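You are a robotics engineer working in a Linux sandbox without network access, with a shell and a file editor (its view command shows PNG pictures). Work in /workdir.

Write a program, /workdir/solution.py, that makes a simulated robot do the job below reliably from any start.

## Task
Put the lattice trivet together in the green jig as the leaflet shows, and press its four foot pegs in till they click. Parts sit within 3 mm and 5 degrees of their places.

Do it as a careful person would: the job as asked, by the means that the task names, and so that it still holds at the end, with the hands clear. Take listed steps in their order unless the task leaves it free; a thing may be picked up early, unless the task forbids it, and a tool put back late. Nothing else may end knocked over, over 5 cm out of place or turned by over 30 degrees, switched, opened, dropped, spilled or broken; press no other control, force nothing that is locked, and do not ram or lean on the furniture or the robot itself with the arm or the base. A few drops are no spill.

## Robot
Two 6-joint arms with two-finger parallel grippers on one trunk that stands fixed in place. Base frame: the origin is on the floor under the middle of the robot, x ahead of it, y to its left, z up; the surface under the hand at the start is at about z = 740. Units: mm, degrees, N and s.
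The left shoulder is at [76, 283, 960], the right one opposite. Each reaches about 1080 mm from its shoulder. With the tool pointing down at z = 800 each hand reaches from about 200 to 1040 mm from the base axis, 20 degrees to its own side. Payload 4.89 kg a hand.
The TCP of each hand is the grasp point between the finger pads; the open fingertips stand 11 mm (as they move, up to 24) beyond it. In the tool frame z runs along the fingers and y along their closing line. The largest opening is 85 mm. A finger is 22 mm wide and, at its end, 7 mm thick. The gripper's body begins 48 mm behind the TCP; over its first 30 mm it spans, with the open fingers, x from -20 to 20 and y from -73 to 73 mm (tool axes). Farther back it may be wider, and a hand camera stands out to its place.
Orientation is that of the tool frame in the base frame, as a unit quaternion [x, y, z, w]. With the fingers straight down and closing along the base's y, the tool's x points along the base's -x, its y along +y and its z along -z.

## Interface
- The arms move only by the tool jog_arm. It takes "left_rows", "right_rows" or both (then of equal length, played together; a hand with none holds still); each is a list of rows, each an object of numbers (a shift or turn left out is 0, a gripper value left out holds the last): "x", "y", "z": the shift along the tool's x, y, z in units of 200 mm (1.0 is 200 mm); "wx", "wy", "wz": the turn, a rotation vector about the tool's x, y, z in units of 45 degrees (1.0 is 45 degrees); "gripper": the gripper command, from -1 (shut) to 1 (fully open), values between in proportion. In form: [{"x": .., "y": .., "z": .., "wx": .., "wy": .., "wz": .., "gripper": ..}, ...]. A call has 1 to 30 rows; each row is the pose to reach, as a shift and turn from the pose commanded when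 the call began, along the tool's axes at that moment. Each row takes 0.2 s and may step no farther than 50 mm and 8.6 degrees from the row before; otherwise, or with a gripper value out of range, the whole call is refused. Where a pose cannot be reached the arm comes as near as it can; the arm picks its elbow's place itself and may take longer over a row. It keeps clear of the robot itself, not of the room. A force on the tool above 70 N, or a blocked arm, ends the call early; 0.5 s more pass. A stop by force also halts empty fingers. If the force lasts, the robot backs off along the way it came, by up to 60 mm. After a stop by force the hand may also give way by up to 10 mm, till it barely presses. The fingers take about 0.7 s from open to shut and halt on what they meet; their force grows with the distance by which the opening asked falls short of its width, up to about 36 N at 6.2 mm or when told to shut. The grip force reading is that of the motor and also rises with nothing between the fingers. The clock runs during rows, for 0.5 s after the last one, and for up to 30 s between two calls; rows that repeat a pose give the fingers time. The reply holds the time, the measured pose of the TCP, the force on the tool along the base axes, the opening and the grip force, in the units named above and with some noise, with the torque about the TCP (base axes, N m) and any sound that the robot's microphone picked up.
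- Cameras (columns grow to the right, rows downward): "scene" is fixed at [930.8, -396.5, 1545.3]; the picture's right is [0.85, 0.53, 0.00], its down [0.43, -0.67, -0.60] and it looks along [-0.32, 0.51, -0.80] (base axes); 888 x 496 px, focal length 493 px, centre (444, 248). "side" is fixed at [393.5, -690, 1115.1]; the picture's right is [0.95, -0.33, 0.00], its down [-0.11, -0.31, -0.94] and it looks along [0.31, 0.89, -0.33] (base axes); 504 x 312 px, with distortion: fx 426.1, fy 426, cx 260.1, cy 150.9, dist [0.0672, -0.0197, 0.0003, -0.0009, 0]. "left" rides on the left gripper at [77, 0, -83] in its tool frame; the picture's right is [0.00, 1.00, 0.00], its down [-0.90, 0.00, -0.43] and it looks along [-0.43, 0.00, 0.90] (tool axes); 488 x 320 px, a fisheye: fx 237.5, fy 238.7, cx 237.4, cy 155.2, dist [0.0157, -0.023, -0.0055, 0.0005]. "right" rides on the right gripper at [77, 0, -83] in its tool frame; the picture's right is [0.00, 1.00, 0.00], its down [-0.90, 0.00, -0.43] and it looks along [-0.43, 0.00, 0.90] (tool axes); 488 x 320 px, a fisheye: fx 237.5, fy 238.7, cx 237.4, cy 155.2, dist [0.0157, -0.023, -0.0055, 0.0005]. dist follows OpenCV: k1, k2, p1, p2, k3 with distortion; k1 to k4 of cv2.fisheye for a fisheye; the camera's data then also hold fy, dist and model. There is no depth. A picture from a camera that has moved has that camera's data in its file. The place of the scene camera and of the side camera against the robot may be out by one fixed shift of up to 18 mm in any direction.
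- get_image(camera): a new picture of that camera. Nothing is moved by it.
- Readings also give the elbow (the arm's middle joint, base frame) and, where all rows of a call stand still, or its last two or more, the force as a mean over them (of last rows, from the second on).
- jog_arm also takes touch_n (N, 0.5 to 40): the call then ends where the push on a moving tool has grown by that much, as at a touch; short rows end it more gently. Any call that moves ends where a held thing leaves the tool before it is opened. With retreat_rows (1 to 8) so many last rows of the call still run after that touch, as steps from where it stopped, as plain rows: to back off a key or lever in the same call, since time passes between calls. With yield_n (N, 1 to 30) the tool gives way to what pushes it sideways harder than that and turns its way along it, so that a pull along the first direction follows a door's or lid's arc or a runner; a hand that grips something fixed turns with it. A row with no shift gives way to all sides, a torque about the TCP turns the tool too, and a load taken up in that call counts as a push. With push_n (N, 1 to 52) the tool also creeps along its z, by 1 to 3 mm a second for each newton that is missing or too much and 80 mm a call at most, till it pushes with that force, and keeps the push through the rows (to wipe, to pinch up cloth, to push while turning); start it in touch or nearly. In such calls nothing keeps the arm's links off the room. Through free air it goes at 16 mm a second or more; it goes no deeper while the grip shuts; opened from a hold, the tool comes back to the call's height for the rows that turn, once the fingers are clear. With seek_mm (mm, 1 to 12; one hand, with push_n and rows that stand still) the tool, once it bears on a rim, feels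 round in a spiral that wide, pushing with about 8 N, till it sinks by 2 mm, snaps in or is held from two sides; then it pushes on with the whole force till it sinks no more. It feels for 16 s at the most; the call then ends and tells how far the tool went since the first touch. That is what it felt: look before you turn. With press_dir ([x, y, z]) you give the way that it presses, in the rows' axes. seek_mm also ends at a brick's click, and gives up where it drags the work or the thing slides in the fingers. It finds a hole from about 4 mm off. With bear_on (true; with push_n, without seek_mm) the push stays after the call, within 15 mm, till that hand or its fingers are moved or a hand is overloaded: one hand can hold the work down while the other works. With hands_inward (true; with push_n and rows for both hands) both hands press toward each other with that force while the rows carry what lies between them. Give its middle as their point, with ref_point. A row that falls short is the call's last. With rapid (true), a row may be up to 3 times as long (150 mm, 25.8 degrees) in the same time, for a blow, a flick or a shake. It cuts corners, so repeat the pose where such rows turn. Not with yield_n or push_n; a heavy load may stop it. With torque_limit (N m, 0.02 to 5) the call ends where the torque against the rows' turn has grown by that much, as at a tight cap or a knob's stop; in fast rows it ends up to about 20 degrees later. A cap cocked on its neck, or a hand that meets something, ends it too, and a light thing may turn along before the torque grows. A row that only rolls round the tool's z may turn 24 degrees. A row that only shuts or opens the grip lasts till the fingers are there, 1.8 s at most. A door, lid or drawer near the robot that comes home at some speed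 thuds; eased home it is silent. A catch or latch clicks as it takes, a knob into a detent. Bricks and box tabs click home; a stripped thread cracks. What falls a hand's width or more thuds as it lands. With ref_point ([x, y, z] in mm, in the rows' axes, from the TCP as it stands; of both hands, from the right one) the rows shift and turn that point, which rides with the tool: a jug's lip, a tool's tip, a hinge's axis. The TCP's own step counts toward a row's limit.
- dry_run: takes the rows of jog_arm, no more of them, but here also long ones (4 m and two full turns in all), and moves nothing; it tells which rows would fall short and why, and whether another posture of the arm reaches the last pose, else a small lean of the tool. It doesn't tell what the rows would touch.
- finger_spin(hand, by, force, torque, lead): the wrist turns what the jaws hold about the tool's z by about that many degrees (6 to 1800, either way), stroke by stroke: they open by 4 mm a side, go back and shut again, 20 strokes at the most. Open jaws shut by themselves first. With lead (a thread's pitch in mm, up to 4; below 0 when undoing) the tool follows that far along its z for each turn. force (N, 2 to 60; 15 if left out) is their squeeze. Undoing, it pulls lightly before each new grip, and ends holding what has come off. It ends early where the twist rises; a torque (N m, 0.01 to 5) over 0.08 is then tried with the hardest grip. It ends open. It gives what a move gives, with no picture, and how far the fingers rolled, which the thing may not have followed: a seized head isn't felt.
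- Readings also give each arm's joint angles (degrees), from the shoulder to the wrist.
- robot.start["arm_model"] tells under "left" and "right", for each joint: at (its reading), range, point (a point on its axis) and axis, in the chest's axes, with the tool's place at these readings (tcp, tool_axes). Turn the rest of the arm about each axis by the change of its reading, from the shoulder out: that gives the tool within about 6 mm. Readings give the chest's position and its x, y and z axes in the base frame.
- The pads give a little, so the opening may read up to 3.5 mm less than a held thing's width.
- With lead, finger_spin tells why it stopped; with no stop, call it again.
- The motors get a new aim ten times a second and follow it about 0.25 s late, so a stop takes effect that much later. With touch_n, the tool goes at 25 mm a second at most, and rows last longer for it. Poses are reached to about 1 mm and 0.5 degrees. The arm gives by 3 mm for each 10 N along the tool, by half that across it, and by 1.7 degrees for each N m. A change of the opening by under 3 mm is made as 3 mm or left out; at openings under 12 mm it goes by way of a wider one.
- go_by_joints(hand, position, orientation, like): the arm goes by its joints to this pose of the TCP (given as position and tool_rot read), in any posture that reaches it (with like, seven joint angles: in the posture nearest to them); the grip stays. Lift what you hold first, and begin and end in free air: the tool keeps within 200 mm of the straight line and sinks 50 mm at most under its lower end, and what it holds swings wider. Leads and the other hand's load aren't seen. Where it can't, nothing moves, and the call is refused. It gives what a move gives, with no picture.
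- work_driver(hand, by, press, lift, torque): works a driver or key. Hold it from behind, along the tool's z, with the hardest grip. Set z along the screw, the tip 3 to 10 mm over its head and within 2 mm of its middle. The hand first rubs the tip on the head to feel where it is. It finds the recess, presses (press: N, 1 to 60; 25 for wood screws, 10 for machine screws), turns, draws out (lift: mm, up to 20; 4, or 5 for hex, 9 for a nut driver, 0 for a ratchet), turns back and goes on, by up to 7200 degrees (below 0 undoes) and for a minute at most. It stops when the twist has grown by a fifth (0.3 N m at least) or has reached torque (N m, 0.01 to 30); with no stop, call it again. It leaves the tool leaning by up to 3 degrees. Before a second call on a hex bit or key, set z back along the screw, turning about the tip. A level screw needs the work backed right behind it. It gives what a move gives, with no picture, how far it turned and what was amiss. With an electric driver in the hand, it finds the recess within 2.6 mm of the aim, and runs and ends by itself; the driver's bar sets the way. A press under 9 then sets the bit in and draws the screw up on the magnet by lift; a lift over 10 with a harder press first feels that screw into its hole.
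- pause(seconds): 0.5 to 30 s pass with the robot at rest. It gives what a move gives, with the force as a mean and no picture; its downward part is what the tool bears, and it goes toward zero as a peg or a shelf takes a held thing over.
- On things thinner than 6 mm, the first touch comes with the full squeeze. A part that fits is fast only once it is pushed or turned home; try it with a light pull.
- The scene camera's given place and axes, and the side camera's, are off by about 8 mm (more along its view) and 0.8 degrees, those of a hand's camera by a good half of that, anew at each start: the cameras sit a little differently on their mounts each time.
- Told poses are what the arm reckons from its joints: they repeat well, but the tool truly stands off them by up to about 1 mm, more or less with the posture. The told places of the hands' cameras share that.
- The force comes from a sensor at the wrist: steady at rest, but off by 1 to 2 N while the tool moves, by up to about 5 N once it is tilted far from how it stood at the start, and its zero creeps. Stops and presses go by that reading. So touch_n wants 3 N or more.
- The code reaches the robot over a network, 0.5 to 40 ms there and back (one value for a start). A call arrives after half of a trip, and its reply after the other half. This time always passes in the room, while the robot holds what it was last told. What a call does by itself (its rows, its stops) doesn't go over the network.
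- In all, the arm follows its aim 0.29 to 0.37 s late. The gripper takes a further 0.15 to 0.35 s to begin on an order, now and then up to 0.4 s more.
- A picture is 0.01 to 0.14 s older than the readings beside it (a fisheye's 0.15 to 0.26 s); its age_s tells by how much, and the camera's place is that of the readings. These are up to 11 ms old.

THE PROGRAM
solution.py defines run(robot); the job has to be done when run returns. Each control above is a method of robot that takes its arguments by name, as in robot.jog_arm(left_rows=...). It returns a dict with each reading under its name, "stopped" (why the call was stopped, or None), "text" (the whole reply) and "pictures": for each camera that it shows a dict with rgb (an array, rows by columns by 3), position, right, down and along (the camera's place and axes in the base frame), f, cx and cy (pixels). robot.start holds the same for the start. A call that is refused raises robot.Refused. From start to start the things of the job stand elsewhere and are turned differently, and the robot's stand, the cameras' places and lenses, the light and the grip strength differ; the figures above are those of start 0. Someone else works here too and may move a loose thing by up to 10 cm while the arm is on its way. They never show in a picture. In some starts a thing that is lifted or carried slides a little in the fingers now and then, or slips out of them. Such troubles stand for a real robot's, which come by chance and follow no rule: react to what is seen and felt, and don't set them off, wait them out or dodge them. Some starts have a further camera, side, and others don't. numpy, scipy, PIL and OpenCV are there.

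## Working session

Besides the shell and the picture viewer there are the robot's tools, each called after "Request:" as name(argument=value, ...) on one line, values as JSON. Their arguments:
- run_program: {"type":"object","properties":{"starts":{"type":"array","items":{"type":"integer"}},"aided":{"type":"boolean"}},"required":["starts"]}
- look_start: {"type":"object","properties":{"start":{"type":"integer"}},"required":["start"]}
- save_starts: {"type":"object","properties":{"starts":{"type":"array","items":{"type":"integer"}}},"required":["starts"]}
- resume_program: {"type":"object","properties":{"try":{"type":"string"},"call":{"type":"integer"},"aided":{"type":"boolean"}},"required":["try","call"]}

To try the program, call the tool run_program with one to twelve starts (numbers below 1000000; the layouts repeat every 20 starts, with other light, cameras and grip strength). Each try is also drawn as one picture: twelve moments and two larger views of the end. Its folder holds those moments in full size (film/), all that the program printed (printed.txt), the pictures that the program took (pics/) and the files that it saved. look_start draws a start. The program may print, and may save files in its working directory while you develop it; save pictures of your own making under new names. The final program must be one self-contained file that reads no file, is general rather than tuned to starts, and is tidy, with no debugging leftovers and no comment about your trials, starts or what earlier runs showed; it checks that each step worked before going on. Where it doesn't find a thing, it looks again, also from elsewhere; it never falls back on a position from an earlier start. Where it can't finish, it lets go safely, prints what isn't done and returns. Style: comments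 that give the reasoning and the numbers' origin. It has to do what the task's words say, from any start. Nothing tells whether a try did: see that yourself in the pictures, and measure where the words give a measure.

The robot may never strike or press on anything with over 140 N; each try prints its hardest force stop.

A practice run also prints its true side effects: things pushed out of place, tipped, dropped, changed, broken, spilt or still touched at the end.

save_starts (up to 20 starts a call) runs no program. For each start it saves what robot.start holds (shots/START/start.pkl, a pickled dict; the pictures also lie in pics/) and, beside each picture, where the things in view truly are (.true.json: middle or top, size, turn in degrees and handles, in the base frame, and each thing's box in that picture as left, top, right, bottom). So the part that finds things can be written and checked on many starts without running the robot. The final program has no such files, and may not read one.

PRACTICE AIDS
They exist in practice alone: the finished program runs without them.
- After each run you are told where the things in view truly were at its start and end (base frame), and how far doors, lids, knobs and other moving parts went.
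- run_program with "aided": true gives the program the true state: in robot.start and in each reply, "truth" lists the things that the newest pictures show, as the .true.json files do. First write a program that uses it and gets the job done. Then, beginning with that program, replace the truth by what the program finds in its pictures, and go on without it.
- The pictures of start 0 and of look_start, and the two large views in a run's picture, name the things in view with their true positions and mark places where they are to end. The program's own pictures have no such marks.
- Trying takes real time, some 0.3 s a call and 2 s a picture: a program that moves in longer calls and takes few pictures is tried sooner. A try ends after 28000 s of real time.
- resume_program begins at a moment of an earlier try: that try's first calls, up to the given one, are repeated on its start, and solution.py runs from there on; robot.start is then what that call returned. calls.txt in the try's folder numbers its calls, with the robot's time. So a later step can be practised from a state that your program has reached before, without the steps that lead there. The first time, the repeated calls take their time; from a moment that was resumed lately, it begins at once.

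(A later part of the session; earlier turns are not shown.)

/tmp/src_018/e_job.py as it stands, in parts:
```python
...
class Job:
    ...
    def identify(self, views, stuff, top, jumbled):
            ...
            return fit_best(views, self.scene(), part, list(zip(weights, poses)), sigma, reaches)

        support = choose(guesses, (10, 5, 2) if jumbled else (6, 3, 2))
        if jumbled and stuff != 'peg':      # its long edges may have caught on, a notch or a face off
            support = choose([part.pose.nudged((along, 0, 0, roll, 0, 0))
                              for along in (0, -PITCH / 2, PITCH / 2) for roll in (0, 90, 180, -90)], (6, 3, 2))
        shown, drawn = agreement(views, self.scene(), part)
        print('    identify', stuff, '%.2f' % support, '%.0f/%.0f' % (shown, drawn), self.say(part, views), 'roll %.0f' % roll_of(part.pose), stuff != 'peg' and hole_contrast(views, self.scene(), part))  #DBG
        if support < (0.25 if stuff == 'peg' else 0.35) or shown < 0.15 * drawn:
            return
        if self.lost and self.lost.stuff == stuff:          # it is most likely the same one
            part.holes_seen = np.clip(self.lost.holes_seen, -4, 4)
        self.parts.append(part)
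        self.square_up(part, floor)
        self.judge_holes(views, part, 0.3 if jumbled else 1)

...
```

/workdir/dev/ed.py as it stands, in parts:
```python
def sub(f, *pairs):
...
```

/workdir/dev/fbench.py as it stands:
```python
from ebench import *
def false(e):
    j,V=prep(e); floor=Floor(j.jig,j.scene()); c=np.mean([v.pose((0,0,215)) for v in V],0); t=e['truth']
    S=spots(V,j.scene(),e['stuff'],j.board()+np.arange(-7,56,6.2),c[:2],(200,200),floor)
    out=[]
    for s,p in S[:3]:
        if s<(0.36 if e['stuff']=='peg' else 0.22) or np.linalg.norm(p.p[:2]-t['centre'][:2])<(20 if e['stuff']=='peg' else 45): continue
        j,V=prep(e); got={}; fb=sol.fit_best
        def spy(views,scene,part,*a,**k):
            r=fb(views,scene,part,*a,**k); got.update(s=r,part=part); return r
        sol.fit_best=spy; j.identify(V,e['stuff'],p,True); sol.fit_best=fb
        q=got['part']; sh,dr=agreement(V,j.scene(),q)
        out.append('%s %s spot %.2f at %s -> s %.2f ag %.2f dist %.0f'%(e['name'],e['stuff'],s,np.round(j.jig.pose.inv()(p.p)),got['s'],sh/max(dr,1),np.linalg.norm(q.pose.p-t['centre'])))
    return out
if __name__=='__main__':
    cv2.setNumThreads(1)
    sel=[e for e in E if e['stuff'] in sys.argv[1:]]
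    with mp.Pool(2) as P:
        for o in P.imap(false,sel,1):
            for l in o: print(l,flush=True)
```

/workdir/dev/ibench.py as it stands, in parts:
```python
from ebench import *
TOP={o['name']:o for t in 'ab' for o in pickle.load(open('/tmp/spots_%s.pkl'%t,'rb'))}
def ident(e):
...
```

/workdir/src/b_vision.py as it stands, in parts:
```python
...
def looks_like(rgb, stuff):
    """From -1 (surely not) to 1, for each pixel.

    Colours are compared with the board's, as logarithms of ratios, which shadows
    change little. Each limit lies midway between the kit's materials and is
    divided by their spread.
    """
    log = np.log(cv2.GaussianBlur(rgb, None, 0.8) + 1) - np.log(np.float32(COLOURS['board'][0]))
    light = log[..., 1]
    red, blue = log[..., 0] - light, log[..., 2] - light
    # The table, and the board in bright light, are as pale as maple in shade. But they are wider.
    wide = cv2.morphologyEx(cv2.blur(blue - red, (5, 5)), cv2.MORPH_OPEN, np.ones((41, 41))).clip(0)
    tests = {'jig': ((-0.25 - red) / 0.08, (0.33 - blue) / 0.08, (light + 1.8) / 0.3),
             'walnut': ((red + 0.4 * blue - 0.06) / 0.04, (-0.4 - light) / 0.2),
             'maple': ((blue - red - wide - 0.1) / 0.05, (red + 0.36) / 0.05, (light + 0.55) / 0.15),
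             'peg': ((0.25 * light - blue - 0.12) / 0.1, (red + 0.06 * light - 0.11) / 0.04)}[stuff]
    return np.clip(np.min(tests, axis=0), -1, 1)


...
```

View /tmp/a.png

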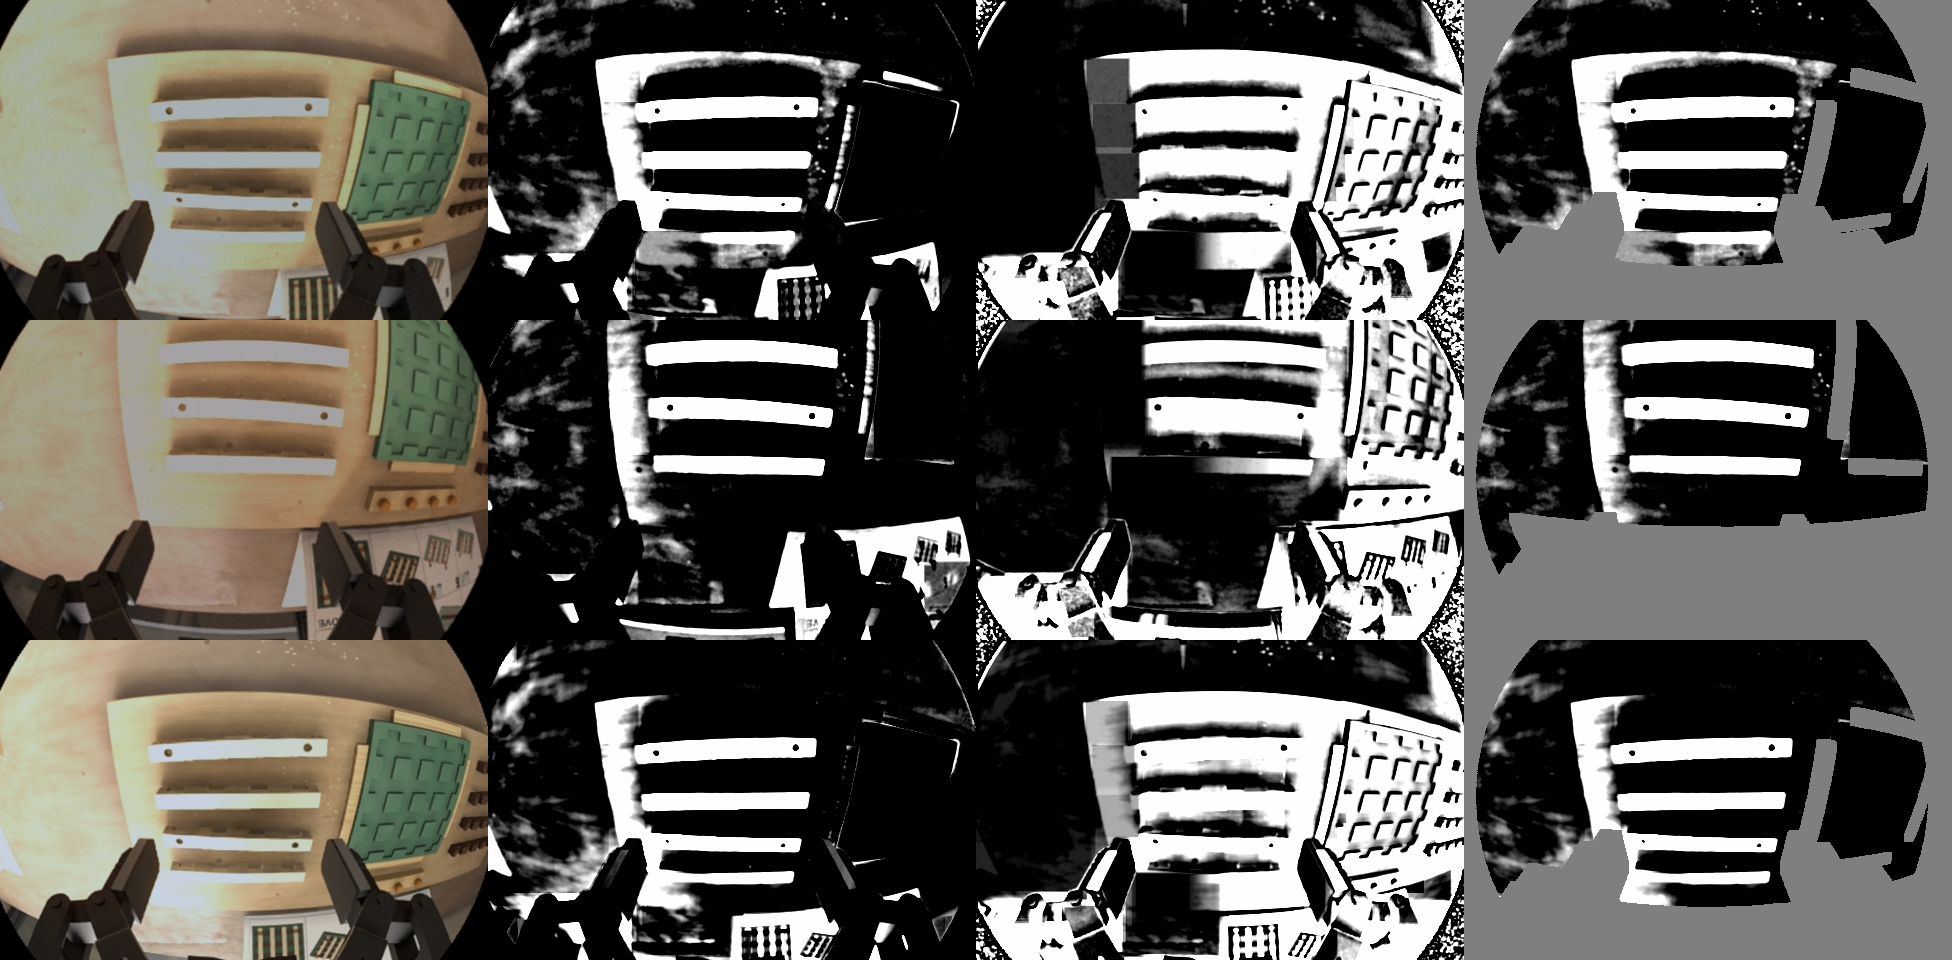

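```bash
cd /workdir/dev; python3 - <<'EOF'
from ed import sub
sub('b_vision.py', "np.ones((41, 41))", "np.ones((29, 29))")
EOF
./build.sh dev/dbg.py; OMP_NUM_THREADS=1 timeout 570 python3 sbench.py 011 012 016 | cut -c1-150 | grep -v "false \[\]"; OMP_NUM_THREADS=1 timeout 570 python3 ebench.py c maple
```

```text
1770 solution.py
011_start51 -1 true [0.98, 0.96, 0.92, 0.85] false [(0.37, -32, -366)]
012_start63 -1 true [0.97, 0.97, 0.97] false [(0.92, -64, -244)]
012_start64 -1 true [0.96, 0.96, 0.91, 0.78] false [(0.4, -110, -286)]
013_start72:102 maple rank 0 true 0.27 false 0.14 [-99.  49.  11.] tilt 23 [array([-58.,   2.,  17.])] far 25
013_start78:175 maple rank 9 true 0.00 false 0.16 [ 248. -334.  -22.] tilt 90 [array([ 231., -413.,   30.])] far 58
016_start111:42 maple rank 0 true 0.31 false 0.28 [  64. -201.   14.] tilt 39 [array([  76., -205.,    4.])] far 1
016_start113:46 maple rank 0 true 0.27 false 0.21 [ 123. -298.   -4.] tilt 180 [array([  96., -274.,   23.])] far 223
maple true [0.5 0.6 0.8] false [0.2 0.2 0.4]
```

```bash
cd /workdir/dev; python3 - <<'EOF'
from ed import sub
sub('b_vision.py', "np.ones((29, 29))", "np.ones((33, 33))")
EOF
./build.sh dev/dbg.py; OMP_NUM_THREADS=1 timeout 570 python3 sbench.py 011 012 016 | cut -c1-150 | grep -v "false \[\]"; OMP_NUM_THREADS=1 timeout 570 python3 ebench.py c maple
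```

```text
1770 solution.py
011_start46 -1 true [0.95, 0.94, 0.91, 0.88] false [(0.4, 65, -367)]
011_start47 -1 true [0.98, 0.97, 0.92, 0.91] false [(0.4, -32, -366)]
011_start51 -1 true [0.97, 0.95, 0.92, 0.85] false [(0.58, -32, -366), (0.29, 129, -355)]
012_start63 -1 true [0.97, 0.97, 0.97] false [(0.92, -64, -244)]
012_start64 -1 true [0.95, 0.95, 0.91, 0.78] false [(0.46, -110, -286), (0.37, -32, -364)]
012_start70 -1 true [0.96, 0.95, 0.92, 0.89] false [(0.44, -30, -366)]
013_start72:102 maple rank 0 true 0.28 false 0.15 [-99.  49.  11.] tilt 23 [array([-58.,   2.,  17.])] far 25
013_start78:175 maple rank 9 true 0.00 false 0.16 [ 248. -334.  -22.] tilt 90 [array([ 231., -413.,   30.])] far 58
016_start113:46 maple rank 0 true 0.27 false 0.21 [ 123. -298.   -4.] tilt 180 [array([  96., -274.,   23.])] far 223
maple true [0.5 0.7 0.8] false [0.2 0.2 0.4]
```

```bash
cd /workdir/dev; sed -i "s/for t in 'ab'/for t in 'abc'/" ibench.py; OMP_NUM_THREADS=1 timeout 575 python3 ibench.py c maple
```

```text
013_start72:102 maple ok s 0.71 ag 0.42 [-99.  49.  11.] err [ 8.  -3.1  3.9] tilt 23 true 23
016_start111:42 maple REJECTED s 0.41 ag 0.09 [  64. -201.   14.] err [-1.2  1.2  2.4] tilt 38 true 39
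2 of 81 mean time 12.5
```

```bash
cd /workdir/dev; OMP_NUM_THREADS=1 timeout 560 python3 fbench.py maple
```

```text
012_start64:34 maple spot 0.23 at [ 112. -138.    5.] -> s 0.34 ag 0.22 dist 222
012_start65:36 maple spot 0.25 at [ 116. -355.    4.] -> s 0.39 ag 0.26 dist 178
012_start65:47 maple spot 0.39 at [ 114. -341.   22.] -> s 0.37 ag 0.25 dist 171
012_start65:47 maple spot 0.27 at [ 120. -317.   35.] -> s 0.33 ag 0.22 dist 155
013_start72:47 maple spot 0.36 at [ -28. -567.   41.] -> s 0.28 ag 0.14 dist 286
013_start72:52 maple spot 0.36 at [ -23. -568.   40.] -> s 0.36 ag 0.14 dist 284
013_start72:57 maple spot 0.36 at [ -25. -565.   40.] -> s 0.26 ag 0.11 dist 281
013_start72:57 maple spot 0.30 at [  -1. -567.   40.] -> s 0.35 ag 0.16 dist 269
013_start75:46 maple spot 0.26 at [  37. -253.    4.] -> s 0.52 ag 0.26 dist 52
013_start75:54 maple spot 0.26 at [  36. -223.   11.] -> s 0.66 ag 0.26 dist 213
013_start79:31 maple spot 0.31 at [ 122. -358.    5.] -> s 0.30 ag 0.36 dist 165
013_start79:31 maple spot 0.25 at [ 188. -391.  -14.] -> s 0.50 ag 0.33 dist 256
013_start83:36 maple spot 0.37 at [ 122. -357.    4.] -> s 0.65 ag 0.20 dist 192
013_start83:36 maple spot 0.27 at [ 124. -333.   11.] -> s 0.21 ag 0.32 dist 169
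013_start83:41 maple spot 0.32 at [ 139. -360.    4.] -> s 0.65 ag 0.31 dist 186
013_start83:203 maple spot 0.38 at [ 135. -353.    6.] -> s 0.34 ag 0.27 dist 173
013_start83:203 maple spot 0.22 at [ 193. -391.  -13.] -> s 0.61 ag 0.40 dist 249
013_start83:208 maple spot 0.41 at [ 109. -355.    5.] -> s 0.42 ag 0.28 dist 186
013_start83:208 maple spot 0.35 at [  95. -331.   24.] -> s 0.20 ag 0.22 dist 159
013_start83:213 maple spot 0.30 at [  79. -312.   24.] -> s 0.37 ag 0.25 dist 184
013_start83:213 maple spot 0.25 at [ 161. -314.   17.] -> s 0.16 ag 0.29 dist 220
016_start112:84 maple spot 0.24 at [-38. 104.  42.] -> s 0.40 ag -0.17 dist 69
```

```bash
cd /workdir/dev; python3 - <<'EOF'
from ed import sub
sub('e_job.py', "if support < (0.25 if stuff == 'peg' else 0.35) or shown < 0.15 * drawn:", "if support < 0.25 or shown < (0.15 if stuff == 'peg' else 0.05) * drawn:")
EOF
./build.sh dev/dbg.py dev/sab.py
```

```text
1803 solution.py
```

Request:
run_program(starts=[120,123,124,126,127,129,131,132,133,135,137,138], aided=true)

```text
start 120: the program ran to its end; ended at 985 s after 451 calls; force stops 0; side effects: none; picture: runs/017_start120/film.png
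truly, at the start (base frame, mm): drilled walnut slat middle [646.0, 315.0, 769.0], turned -88.0 degrees; drilled maple slat middle [702.0, -175.0, 769.0], turned -92.0 degrees; plain walnut slat middle [590.0, 315.0, 769.0], turned -89.0 degrees; plain maple slat middle [758.0, -175.0, 769.0], turned -91.0 degrees; plain walnut slat middle [758.0, 315.0, 769.0], turned -91.0 degrees; plain maple slat middle [646.0, -175.0, 769.0], turned -89.0 degrees; drilled walnut slat middle [702.0, 315.0, 769.0], turned -92.0 degrees; drilled maple slat middle [590.0, -175.0, 769.0], turned -88.0 degrees; foot peg middle [808.0, 145.0, 774.0], turned -90.0 degrees; foot peg middle [808.0, 95.0, 774.0], turned -90.0 degrees; foot peg middle [808.0, 45.0, 774.0], turned -90.0 degrees; foot peg middle [808.0, -5.0, 774.0], turned -90.0 degrees; trivet jig middle [653.0, 70.0, 766.0], turned -90.0 degrees; trivet kit board middle [695.0, 70.0, 757.0], turned -90.0 degrees
truly, at the end (base frame, mm): drilled walnut slat middle [585.0, 70.0, 778.0], turned -90.0 degrees; drilled maple slat middle [654.0, 139.0, 777.0], turned -180.0 degrees; plain walnut slat middle [631.0, 70.0, 777.0], turned -90.0 degrees; plain maple slat middle [654.0, 47.0, 777.0], turned -180.0 degrees; plain walnut slat middle [677.0, 70.0, 777.0], turned -90.0 degrees; plain maple slat middle [654.0, 93.0, 777.0], turned -180.0 degrees; drilled walnut slat middle [723.0, 70.0, 778.0], turned -90.0 degrees; drilled maple slat middle [654.0, 1.0, 777.0], turned 0.0 degrees; foot peg middle [723.0, 139.0, 785.0], turned -91.0 degrees; foot peg middle [586.0, 139.0, 785.0], turned -90.0 degrees; foot peg middle [586.0, 1.0, 785.0], turned -91.0 degrees; foot peg middle [723.0, 1.0, 785.0], turned -90.0 degrees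; oak drawer pull middle [405.0, -640.0, 754.0], turned 87.0 degrees; walnut candle block middle [485.0, -650.0, 754.0], turned 98.0 degrees; beech door wedge middle [570.0, -640.0, 754.0], turned 94.0 degrees; trivet jig middle [654.0, 70.0, 766.0], turned -90.0 degrees
The trivet is together and its four pegs are home.

start 123: the program ran to its end; ended at 809 s after 401 calls; force stops 0; side effects: none; picture: runs/017_start123/film.png
truly, at the start (base frame, mm): drilled walnut slat middle [696.0, 265.0, 769.0], turned -88.0 degrees; drilled maple slat middle [752.0, -225.0, 769.0], turned -92.0 degrees; plain walnut slat middle [640.0, 265.0, 769.0], turned -89.0 degrees; plain maple slat middle [808.0, -225.0, 769.0], turned -91.0 degrees; plain walnut slat middle [808.0, 265.0, 769.0], turned -91.0 degrees; plain maple slat middle [696.0, -225.0, 769.0], turned -89.0 degrees; drilled walnut slat middle [752.0, 265.0, 769.0], turned -92.0 degrees; drilled maple slat middle [640.0, -225.0, 769.0], turned -88.0 degrees; foot peg middle [858.0, 95.0, 774.0], turned -90.0 degrees; foot peg middle [858.0, 45.0, 774.0], turned -90.0 degrees; foot peg middle [858.0, -5.0, 774.0], turned -90.0 degrees; foot peg middle [858.0, -55.0, 774.0], turned -90.0 degrees; trivet jig middle [703.0, 20.0, 766.0], turned -90.0 degrees; trivet kit board middle [745.0, 20.0, 757.0], turned -90.0 degrees
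truly, at the end (base frame, mm): drilled walnut slat middle [635.0, 20.0, 778.0], turned -90.0 degrees; drilled maple slat middle [704.0, 89.0, 777.0], turned -180.0 degrees; plain walnut slat middle [681.0, 20.0, 777.0], turned -90.0 degrees; plain maple slat middle [704.0, -3.0, 777.0], turned -180.0 degrees; plain walnut slat middle [727.0, 20.0, 777.0], turned -90.0 degrees; plain maple slat middle [704.0, 43.0, 777.0], turned 0.0 degrees; drilled walnut slat middle [773.0, 20.0, 778.0], turned -90.0 degrees; drilled maple slat middle [704.0, -49.0, 777.0], turned 0.0 degrees; foot peg middle [773.0, 89.0, 785.0], turned -90.0 degrees; foot peg middle [635.0, 89.0, 785.0], turned -92.0 degrees; foot peg middle [635.0, -49.0, 785.0], turned -90.0 degrees; foot peg middle [773.0, -49.0, 785.0], turned -90.0 degrees; oak drawer pull middle [455.0, -690.0, 754.0], turned 87.0 degrees; walnut candle block middle [535.0, -700.0, 754.0], turned 98.0 degrees; beech door wedge middle [620.0, -690.0, 754.0], turned 94.0 degrees
The trivet is together and its four pegs are home.

start 124: the program ran to its end; ended at 1227 s after 532 calls; force stops 0; side effects: none; picture: runs/017_start124/film.png
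truly, at the start (base frame, mm): drilled walnut slat middle [596.0, 265.0, 769.0], turned -88.0 degrees; drilled maple slat middle [652.0, -225.0, 769.0], turned -92.0 degrees; plain walnut slat middle [540.0, 265.0, 769.0], turned -89.0 degrees; plain maple slat middle [708.0, -225.0, 769.0], turned -91.0 degrees; plain walnut slat middle [708.0, 265.0, 769.0], turned -91.0 degrees; plain maple slat middle [596.0, -225.0, 769.0], turned -89.0 degrees; drilled walnut slat middle [652.0, 265.0, 769.0], turned -92.0 degrees; drilled maple slat middle [540.0, -225.0, 769.0], turned -88.0 degrees; foot peg middle [758.0, 95.0, 774.0], turned -90.0 degrees; foot peg middle [758.0, 45.0, 774.0], turned -90.0 degrees; foot peg middle [758.0, -5.0, 774.0], turned -90.0 degrees; foot peg middle [758.0, -55.0, 774.0], turned -90.0 degrees; trivet jig middle [603.0, 20.0, 766.0], turned -90.0 degrees; trivet kit board middle [645.0, 20.0, 757.0], turned -90.0 degrees
truly, at the end (base frame, mm): drilled walnut slat middle [535.0, 19.0, 778.0], turned -90.0 degrees; drilled maple slat middle [604.0, 89.0, 777.0], turned -180.0 degrees; plain walnut slat middle [581.0, 20.0, 777.0], turned -90.0 degrees; plain maple slat middle [604.0, -4.0, 777.0], turned -180.0 degrees; plain walnut slat middle [627.0, 20.0, 777.0], turned -90.0 degrees; plain maple slat middle [604.0, 42.0, 777.0], turned 0.0 degrees; drilled walnut slat middle [673.0, 19.0, 778.0], turned -90.0 degrees; drilled maple slat middle [604.0, -50.0, 777.0], turned 0.0 degrees; foot peg middle [673.0, 88.0, 785.0], turned -90.0 degrees; foot peg middle [535.0, 88.0, 785.0], turned -91.0 degrees; foot peg middle [535.0, -50.0, 785.0], turned -90.0 degrees; foot peg middle [673.0, -50.0, 785.0], turned -90.0 degrees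; walnut candle block middle [435.0, -700.0, 754.0], turned 98.0 degrees; oak drawer pull middle [355.0, -690.0, 754.0], turned 87.0 degrees; beech door wedge middle [520.0, -690.0, 754.0], turned 94.0 degrees
The trivet is together and its four pegs are home.

start 126: the program ran to its end; ended at 1998 s after 760 calls; force stops 0; side effects: none; picture: runs/017_start126/film.png
truly, at the start (base frame, mm): drilled walnut slat middle [646.0, 265.0, 769.0], turned -88.0 degrees; drilled maple slat middle [702.0, -225.0, 769.0], turned -92.0 degrees; plain walnut slat middle [590.0, 265.0, 769.0], turned -89.0 degrees; plain maple slat middle [758.0, -225.0, 769.0], turned -91.0 degrees; plain walnut slat middle [758.0, 265.0, 769.0], turned -91.0 degrees; plain maple slat middle [646.0, -225.0, 769.0], turned -89.0 degrees; drilled walnut slat middle [702.0, 265.0, 769.0], turned -92.0 degrees; drilled maple slat middle [590.0, -225.0, 769.0], turned -88.0 degrees; foot peg middle [808.0, 95.0, 774.0], turned -90.0 degrees; foot peg middle [808.0, 45.0, 774.0], turned -90.0 degrees; foot peg middle [808.0, -5.0, 774.0], turned -90.0 degrees; foot peg middle [808.0, -55.0, 774.0], turned -90.0 degrees; trivet jig middle [653.0, 20.0, 766.0], turned -90.0 degrees; trivet kit board middle [695.0, 20.0, 757.0], turned -90.0 degrees
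truly, at the end (base frame, mm): drilled walnut slat middle [585.0, 19.0, 778.0], turned -90.0 degrees; drilled maple slat middle [654.0, 89.0, 778.0], turned -180.0 degrees; plain walnut slat middle [632.0, 20.0, 778.0], turned -90.0 degrees; plain maple slat middle [654.0, -4.0, 778.0], turned -180.0 degrees; plain walnut slat middle [677.0, 20.0, 777.0], turned -90.0 degrees; plain maple slat middle [654.0, 43.0, 778.0], turned 0.0 degrees; drilled walnut slat middle [723.0, 20.0, 778.0], turned -90.0 degrees; drilled maple slat middle [654.0, -49.0, 778.0], turned 0.0 degrees; foot peg middle [808.0, 95.0, 774.0], turned -90.0 degrees; foot peg middle [808.0, 45.0, 774.0], turned -90.0 degrees; foot peg middle [608.0, 13.0, 781.0], turned 176.0 degrees; foot peg middle [723.0, -49.0, 785.0], turned -90.0 degrees; oak drawer pull middle [405.0, -690.0, 754.0], turned 87.0 degrees; walnut candle block middle [485.0, -700.0, 754.0], turned 98.0 degrees; beech door wedge middle [570.0, -690.0, 754.0], turned 94.0 degrees
Stopped: too many tries failed

start 127: the program ran to its end; ended at 1266 s after 555 calls; force stops 0; side effects: none; picture: runs/017_start127/film.png
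truly, at the start (base frame, mm): drilled walnut slat middle [646.0, 265.0, 769.0], turned -88.0 degrees; drilled maple slat middle [702.0, -225.0, 769.0], turned -92.0 degrees; plain walnut slat middle [590.0, 265.0, 769.0], turned -89.0 degrees; plain maple slat middle [758.0, -225.0, 769.0], turned -91.0 degrees; plain walnut slat middle [758.0, 265.0, 769.0], turned -91.0 degrees; plain maple slat middle [646.0, -225.0, 769.0], turned -89.0 degrees; drilled walnut slat middle [702.0, 265.0, 769.0], turned -92.0 degrees; drilled maple slat middle [590.0, -225.0, 769.0], turned -88.0 degrees; foot peg middle [808.0, 95.0, 774.0], turned -90.0 degrees; foot peg middle [808.0, 45.0, 774.0], turned -90.0 degrees; foot peg middle [808.0, -5.0, 774.0], turned -90.0 degrees; foot peg middle [808.0, -55.0, 774.0], turned -90.0 degrees; trivet jig middle [653.0, 20.0, 766.0], turned -90.0 degrees; trivet kit board middle [695.0, 20.0, 757.0], turned -90.0 degrees
truly, at the end (base frame, mm): drilled walnut slat middle [585.0, 19.0, 778.0], turned -90.0 degrees; drilled maple slat middle [654.0, 88.0, 777.0], turned 180.0 degrees; plain walnut slat middle [631.0, 19.0, 777.0], turned -90.0 degrees; plain maple slat middle [654.0, -4.0, 777.0], turned 180.0 degrees; plain walnut slat middle [677.0, 19.0, 777.0], turned -90.0 degrees; plain maple slat middle [654.0, 42.0, 777.0], turned 0.0 degrees; drilled walnut slat middle [723.0, 19.0, 778.0], turned -90.0 degrees; drilled maple slat middle [655.0, -50.0, 777.0], turned 0.0 degrees; foot peg middle [723.0, 88.0, 785.0], turned -90.0 degrees; foot peg middle [585.0, 88.0, 785.0], turned -90.0 degrees; foot peg middle [585.0, -50.0, 785.0], turned -90.0 degrees; foot peg middle [724.0, -50.0, 785.0], turned -90.0 degrees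; oak drawer pull middle [405.0, -690.0, 754.0], turned 87.0 degrees; walnut candle block middle [485.0, -700.0, 754.0], turned 98.0 degrees; beech door wedge middle [570.0, -690.0, 754.0], turned 94.0 degrees
The trivet is together and its four pegs are home.

start 129: the program ran to its end; ended at 1027 s after 474 calls; force stops 0; side effects: none; picture: runs/017_start129/film.png
truly, at the start (base frame, mm): drilled walnut slat middle [646.0, 365.0, 769.0], turned -88.0 degrees; drilled maple slat middle [702.0, -125.0, 769.0], turned -92.0 degrees; plain walnut slat middle [590.0, 365.0, 769.0], turned -89.0 degrees; plain maple slat middle [758.0, -125.0, 769.0], turned -91.0 degrees; plain walnut slat middle [758.0, 365.0, 769.0], turned -91.0 degrees; plain maple slat middle [646.0, -125.0, 769.0], turned -89.0 degrees; drilled walnut slat middle [702.0, 365.0, 769.0], turned -92.0 degrees; drilled maple slat middle [590.0, -125.0, 769.0], turned -88.0 degrees; foot peg middle [808.0, 195.0, 774.0], turned -90.0 degrees; foot peg middle [808.0, 145.0, 774.0], turned -90.0 degrees; foot peg middle [808.0, 95.0, 774.0], turned -90.0 degrees; foot peg middle [808.0, 45.0, 774.0], turned -90.0 degrees; trivet jig middle [653.0, 120.0, 766.0], turned -90.0 degrees; trivet kit board middle [695.0, 120.0, 757.0], turned -90.0 degrees
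truly, at the end (base frame, mm): drilled walnut slat middle [585.0, 121.0, 778.0], turned -90.0 degrees; drilled maple slat middle [654.0, 52.0, 777.0], turned -180.0 degrees; plain walnut slat middle [631.0, 121.0, 777.0], turned -90.0 degrees; plain maple slat middle [654.0, 98.0, 777.0], turned -180.0 degrees; plain walnut slat middle [677.0, 121.0, 777.0], turned -90.0 degrees; plain maple slat middle [654.0, 144.0, 777.0], turned -180.0 degrees; drilled walnut slat middle [723.0, 121.0, 778.0], turned -90.0 degrees; drilled maple slat middle [654.0, 190.0, 777.0], turned 0.0 degrees; foot peg middle [723.0, 190.0, 785.0], turned -91.0 degrees; foot peg middle [585.0, 52.0, 785.0], turned -90.0 degrees; foot peg middle [585.0, 190.0, 785.0], turned -90.0 degrees; foot peg middle [723.0, 52.0, 785.0], turned -89.0 degrees; oak drawer pull middle [405.0, -590.0, 754.0], turned 87.0 degrees; walnut candle block middle [485.0, -600.0, 754.0], turned 98.0 degrees; beech door wedge middle [570.0, -590.0, 754.0], turned 94.0 degrees; trivet jig middle [654.0, 121.0, 766.0], turned -90.0 degrees
The trivet is together and its four pegs are home.

start 131: the program ran to its end; ended at 1152 s after 493 calls; force stops 0; side effects: none; picture: runs/017_start131/film.png
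truly, at the start (base frame, mm): drilled walnut slat middle [746.0, 365.0, 769.0], turned -88.0 degrees; drilled maple slat middle [802.0, -125.0, 769.0], turned -92.0 degrees; plain walnut slat middle [690.0, 365.0, 769.0], turned -89.0 degrees; plain maple slat middle [858.0, -125.0, 769.0], turned -91.0 degrees; plain walnut slat middle [858.0, 365.0, 769.0], turned -91.0 degrees; plain maple slat middle [746.0, -125.0, 769.0], turned -89.0 degrees; drilled walnut slat middle [802.0, 365.0, 769.0], turned -92.0 degrees; drilled maple slat middle [690.0, -125.0, 769.0], turned -88.0 degrees; foot peg middle [908.0, 195.0, 774.0], turned -90.0 degrees; foot peg middle [908.0, 145.0, 774.0], turned -90.0 degrees; foot peg middle [908.0, 95.0, 774.0], turned -90.0 degrees; foot peg middle [908.0, 45.0, 774.0], turned -90.0 degrees; trivet jig middle [753.0, 120.0, 766.0], turned -90.0 degrees
truly, at the end (base frame, mm): drilled walnut slat middle [685.0, 119.0, 778.0], turned -90.0 degrees; drilled maple slat middle [754.0, 188.0, 777.0], turned -180.0 degrees; plain walnut slat middle [731.0, 119.0, 777.0], turned -90.0 degrees; plain maple slat middle [754.0, 96.0, 777.0], turned -180.0 degrees; plain walnut slat middle [777.0, 119.0, 777.0], turned -90.0 degrees; plain maple slat middle [754.0, 142.0, 777.0], turned -180.0 degrees; drilled walnut slat middle [823.0, 119.0, 778.0], turned -90.0 degrees; drilled maple slat middle [754.0, 50.0, 777.0], turned 0.0 degrees; foot peg middle [823.0, 188.0, 785.0], turned -91.0 degrees; foot peg middle [685.0, 50.0, 785.0], turned -90.0 degrees; foot peg middle [685.0, 188.0, 785.0], turned -90.0 degrees; foot peg middle [823.0, 50.0, 785.0], turned -90.0 degrees; oak drawer pull middle [505.0, -590.0, 754.0], turned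 87.0 degrees; walnut candle block middle [585.0, -600.0, 754.0], turned 98.0 degrees; beech door wedge middle [670.0, -590.0, 754.0], turned 94.0 degrees
The trivet is together and its four pegs are home.

start 132: the program ran to its end; ended at 1141 s after 489 calls; force stops 0; side effects: none; picture: runs/017_start132/film.png
truly, at the start (base frame, mm): drilled walnut slat middle [746.0, 365.0, 769.0], turned -88.0 degrees; drilled maple slat middle [802.0, -125.0, 769.0], turned -92.0 degrees; plain walnut slat middle [690.0, 365.0, 769.0], turned -89.0 degrees; plain maple slat middle [858.0, -125.0, 769.0], turned -91.0 degrees; plain walnut slat middle [858.0, 365.0, 769.0], turned -91.0 degrees; plain maple slat middle [746.0, -125.0, 769.0], turned -89.0 degrees; drilled walnut slat middle [802.0, 365.0, 769.0], turned -92.0 degrees; drilled maple slat middle [690.0, -125.0, 769.0], turned -88.0 degrees; foot peg middle [908.0, 195.0, 774.0], turned -90.0 degrees; foot peg middle [908.0, 145.0, 774.0], turned -90.0 degrees; foot peg middle [908.0, 95.0, 774.0], turned -90.0 degrees; foot peg middle [908.0, 45.0, 774.0], turned -90.0 degrees; trivet jig middle [753.0, 120.0, 766.0], turned -90.0 degrees
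truly, at the end (base frame, mm): drilled walnut slat middle [685.0, 120.0, 778.0], turned -90.0 degrees; drilled maple slat middle [754.0, 189.0, 777.0], turned 180.0 degrees; plain walnut slat middle [731.0, 120.0, 777.0], turned -90.0 degrees; plain maple slat middle [754.0, 97.0, 777.0], turned 180.0 degrees; plain walnut slat middle [777.0, 120.0, 777.0], turned -90.0 degrees; plain maple slat middle [754.0, 143.0, 777.0], turned 180.0 degrees; drilled walnut slat middle [823.0, 120.0, 778.0], turned -90.0 degrees; drilled maple slat middle [755.0, 51.0, 777.0], turned 180.0 degrees; foot peg middle [823.0, 189.0, 785.0], turned -90.0 degrees; foot peg middle [685.0, 189.0, 785.0], turned -91.0 degrees; foot peg middle [685.0, 51.0, 785.0], turned -90.0 degrees; foot peg middle [823.0, 51.0, 785.0], turned -90.0 degrees; oak drawer pull middle [505.0, -590.0, 754.0], turned 87.0 degrees; walnut candle block middle [585.0, -600.0, 754.0], turned 98.0 degrees; beech door wedge middle [670.0, -590.0, 754.0], turned 94.0 degrees
The trivet is together and its four pegs are home.

start 133: the program ran to its end; ended at 1146 s after 492 calls; force stops 0; side effects: none; picture: runs/017_start133/film.png
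truly, at the start (base frame, mm): drilled walnut slat middle [746.0, 365.0, 769.0], turned -88.0 degrees; drilled maple slat middle [802.0, -125.0, 769.0], turned -92.0 degrees; plain walnut slat middle [690.0, 365.0, 769.0], turned -89.0 degrees; plain maple slat middle [858.0, -125.0, 769.0], turned -91.0 degrees; plain walnut slat middle [858.0, 365.0, 769.0], turned -91.0 degrees; plain maple slat middle [746.0, -125.0, 769.0], turned -89.0 degrees; drilled walnut slat middle [802.0, 365.0, 769.0], turned -92.0 degrees; drilled maple slat middle [690.0, -125.0, 769.0], turned -88.0 degrees; foot peg middle [908.0, 195.0, 774.0], turned -90.0 degrees; foot peg middle [908.0, 145.0, 774.0], turned -90.0 degrees; foot peg middle [908.0, 95.0, 774.0], turned -90.0 degrees; foot peg middle [908.0, 45.0, 774.0], turned -90.0 degrees; trivet jig middle [753.0, 120.0, 766.0], turned -90.0 degrees; trivet kit board middle [795.0, 120.0, 757.0], turned -90.0 degrees
truly, at the end (base frame, mm): drilled walnut slat middle [685.0, 119.0, 778.0], turned -90.0 degrees; drilled maple slat middle [754.0, 188.0, 777.0], turned 180.0 degrees; plain walnut slat middle [731.0, 119.0, 777.0], turned -90.0 degrees; plain maple slat middle [754.0, 96.0, 777.0], turned 180.0 degrees; plain walnut slat middle [777.0, 119.0, 777.0], turned -90.0 degrees; plain maple slat middle [754.0, 142.0, 777.0], turned 180.0 degrees; drilled walnut slat middle [823.0, 119.0, 778.0], turned -90.0 degrees; drilled maple slat middle [754.0, 50.0, 777.0], turned 0.0 degrees; foot peg middle [823.0, 188.0, 785.0], turned -90.0 degrees; foot peg middle [685.0, 188.0, 785.0], turned -115.0 degrees; foot peg middle [685.0, 50.0, 785.0], turned -89.0 degrees; foot peg middle [823.0, 50.0, 785.0], turned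 -90.0 degrees; oak drawer pull middle [505.0, -590.0, 754.0], turned 87.0 degrees; walnut candle block middle [585.0, -600.0, 754.0], turned 98.0 degrees; beech door wedge middle [670.0, -590.0, 754.0], turned 94.0 degrees
The trivet is together and its four pegs are home.

start 135: the program ran to its end; ended at 989 s after 439 calls; force stops 0; side effects: none; picture: runs/017_start135/film.png
truly, at the start (base frame, mm): drilled walnut slat middle [596.0, 265.0, 769.0], turned -88.0 degrees; drilled maple slat middle [652.0, -225.0, 769.0], turned -92.0 degrees; plain walnut slat middle [540.0, 265.0, 769.0], turned -89.0 degrees; plain maple slat middle [708.0, -225.0, 769.0], turned -91.0 degrees; plain walnut slat middle [708.0, 265.0, 769.0], turned -91.0 degrees; plain maple slat middle [596.0, -225.0, 769.0], turned -89.0 degrees; drilled walnut slat middle [652.0, 265.0, 769.0], turned -92.0 degrees; drilled maple slat middle [540.0, -225.0, 769.0], turned -88.0 degrees; foot peg middle [758.0, 95.0, 774.0], turned -90.0 degrees; foot peg middle [758.0, 45.0, 774.0], turned -90.0 degrees; foot peg middle [758.0, -5.0, 774.0], turned -90.0 degrees; foot peg middle [758.0, -55.0, 774.0], turned -90.0 degrees; trivet jig middle [603.0, 20.0, 766.0], turned -90.0 degrees; trivet kit board middle [645.0, 20.0, 757.0], turned -90.0 degrees; trivet leaflet middle [935.0, 35.0, 873.0], turned -88.0 degrees
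truly, at the end (base frame, mm): drilled walnut slat middle [535.0, 19.0, 778.0], turned -90.0 degrees; drilled maple slat middle [604.0, 88.0, 777.0], turned -180.0 degrees; plain walnut slat middle [581.0, 20.0, 777.0], turned -90.0 degrees; plain maple slat middle [604.0, -4.0, 777.0], turned -180.0 degrees; plain walnut slat middle [627.0, 20.0, 777.0], turned -90.0 degrees; plain maple slat middle [604.0, 42.0, 777.0], turned 0.0 degrees; drilled walnut slat middle [673.0, 19.0, 778.0], turned -90.0 degrees; drilled maple slat middle [604.0, -50.0, 777.0], turned 0.0 degrees; foot peg middle [673.0, 88.0, 785.0], turned -90.0 degrees; foot peg middle [535.0, 88.0, 785.0], turned -90.0 degrees; foot peg middle [535.0, -50.0, 785.0], turned -90.0 degrees; foot peg middle [673.0, -50.0, 785.0], turned -90.0 degrees; walnut candle block middle [435.0, -700.0, 754.0], turned 98.0 degrees; oak drawer pull middle [355.0, -690.0, 754.0], turned 87.0 degrees; beech door wedge middle [520.0, -690.0, 754.0], turned 94.0 degrees
The trivet is together and its four pegs are home.

start 137: the program ran to its end; ended at 1266 s after 540 calls; force stops 0; side effects: none; picture: runs/017_start137/film.png
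truly, at the start (base frame, mm): drilled walnut slat middle [646.0, 315.0, 769.0], turned -88.0 degrees; drilled maple slat middle [702.0, -175.0, 769.0], turned -92.0 degrees; plain walnut slat middle [590.0, 315.0, 769.0], turned -89.0 degrees; plain maple slat middle [758.0, -175.0, 769.0], turned -91.0 degrees; plain walnut slat middle [758.0, 315.0, 769.0], turned -91.0 degrees; plain maple slat middle [646.0, -175.0, 769.0], turned -89.0 degrees; drilled walnut slat middle [702.0, 315.0, 769.0], turned -92.0 degrees; drilled maple slat middle [590.0, -175.0, 769.0], turned -88.0 degrees; foot peg middle [808.0, 145.0, 774.0], turned -90.0 degrees; foot peg middle [808.0, 95.0, 774.0], turned -90.0 degrees; foot peg middle [808.0, 45.0, 774.0], turned -90.0 degrees; foot peg middle [808.0, -5.0, 774.0], turned -90.0 degrees; trivet jig middle [653.0, 70.0, 766.0], turned -90.0 degrees; trivet kit board middle [695.0, 70.0, 757.0], turned -90.0 degrees
truly, at the end (base frame, mm): drilled walnut slat middle [585.0, 70.0, 778.0], turned -90.0 degrees; drilled maple slat middle [654.0, 139.0, 777.0], turned -180.0 degrees; plain walnut slat middle [631.0, 70.0, 777.0], turned -90.0 degrees; plain maple slat middle [654.0, 47.0, 777.0], turned -180.0 degrees; plain walnut slat middle [677.0, 70.0, 777.0], turned -90.0 degrees; plain maple slat middle [654.0, 93.0, 777.0], turned -180.0 degrees; drilled walnut slat middle [723.0, 70.0, 778.0], turned -90.0 degrees; drilled maple slat middle [654.0, 1.0, 777.0], turned -180.0 degrees; foot peg middle [723.0, 139.0, 785.0], turned -90.0 degrees; foot peg middle [585.0, 139.0, 785.0], turned -90.0 degrees; foot peg middle [585.0, 1.0, 785.0], turned -90.0 degrees; foot peg middle [723.0, 1.0, 785.0], turned -90.0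 degrees; oak drawer pull middle [405.0, -640.0, 754.0], turned 87.0 degrees; walnut candle block middle [485.0, -650.0, 754.0], turned 98.0 degrees; beech door wedge middle [570.0, -640.0, 754.0], turned 94.0 degrees; trivet jig middle [654.0, 70.0, 766.0], turned -90.0 degrees
The trivet is together and its four pegs are home.

start 138: the program ran to its end; ended at 863 s after 409 calls; force stops 0; side effects: none; picture: runs/017_start138/film.png
truly, at the start (base frame, mm): drilled walnut slat middle [596.0, 215.0, 769.0], turned -88.0 degrees; drilled maple slat middle [652.0, -275.0, 769.0], turned -92.0 degrees; plain walnut slat middle [540.0, 215.0, 769.0], turned -89.0 degrees; plain maple slat middle [708.0, -275.0, 769.0], turned -91.0 degrees; plain walnut slat middle [708.0, 215.0, 769.0], turned -91.0 degrees; plain maple slat middle [596.0, -275.0, 769.0], turned -89.0 degrees; drilled walnut slat middle [652.0, 215.0, 769.0], turned -92.0 degrees; drilled maple slat middle [540.0, -275.0, 769.0], turned -88.0 degrees; foot peg middle [758.0, 45.0, 774.0], turned -90.0 degrees; foot peg middle [758.0, -5.0, 774.0], turned -90.0 degrees; foot peg middle [758.0, -55.0, 774.0], turned -90.0 degrees; foot peg middle [758.0, -105.0, 774.0], turned -90.0 degrees; trivet jig middle [603.0, -30.0, 766.0], turned -90.0 degrees; trivet kit board middle [645.0, -30.0, 757.0], turned -90.0 degrees; trivet leaflet middle [932.0, -49.0, 873.0], turned -88.0 degrees
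truly, at the end (base frame, mm): drilled walnut slat middle [535.0, -30.0, 778.0], turned -90.0 degrees; drilled maple slat middle [604.0, 39.0, 777.0], turned -180.0 degrees; plain walnut slat middle [581.0, -30.0, 777.0], turned -90.0 degrees; plain maple slat middle [604.0, -53.0, 777.0], turned -180.0 degrees; plain walnut slat middle [627.0, -30.0, 777.0], turned -90.0 degrees; plain maple slat middle [604.0, -7.0, 777.0], turned 0.0 degrees; drilled walnut slat middle [673.0, -30.0, 778.0], turned -90.0 degrees; drilled maple slat middle [604.0, -99.0, 777.0], turned 0.0 degrees; foot peg middle [673.0, 39.0, 785.0], turned -91.0 degrees; foot peg middle [536.0, -99.0, 785.0], turned -90.0 degrees; foot peg middle [535.0, 39.0, 785.0], turned -90.0 degrees; foot peg middle [673.0, -99.0, 785.0], turned -89.0 degrees; oak drawer pull middle [355.0, -740.0, 754.0], turned 87.0 degrees; walnut candle block middle [435.0, -750.0, 754.0], turned 98.0 degrees; beech door wedge middle [520.0, -740.0, 754.0], turned 94.0 degrees
The trivet is together and its four pegs are home.
```

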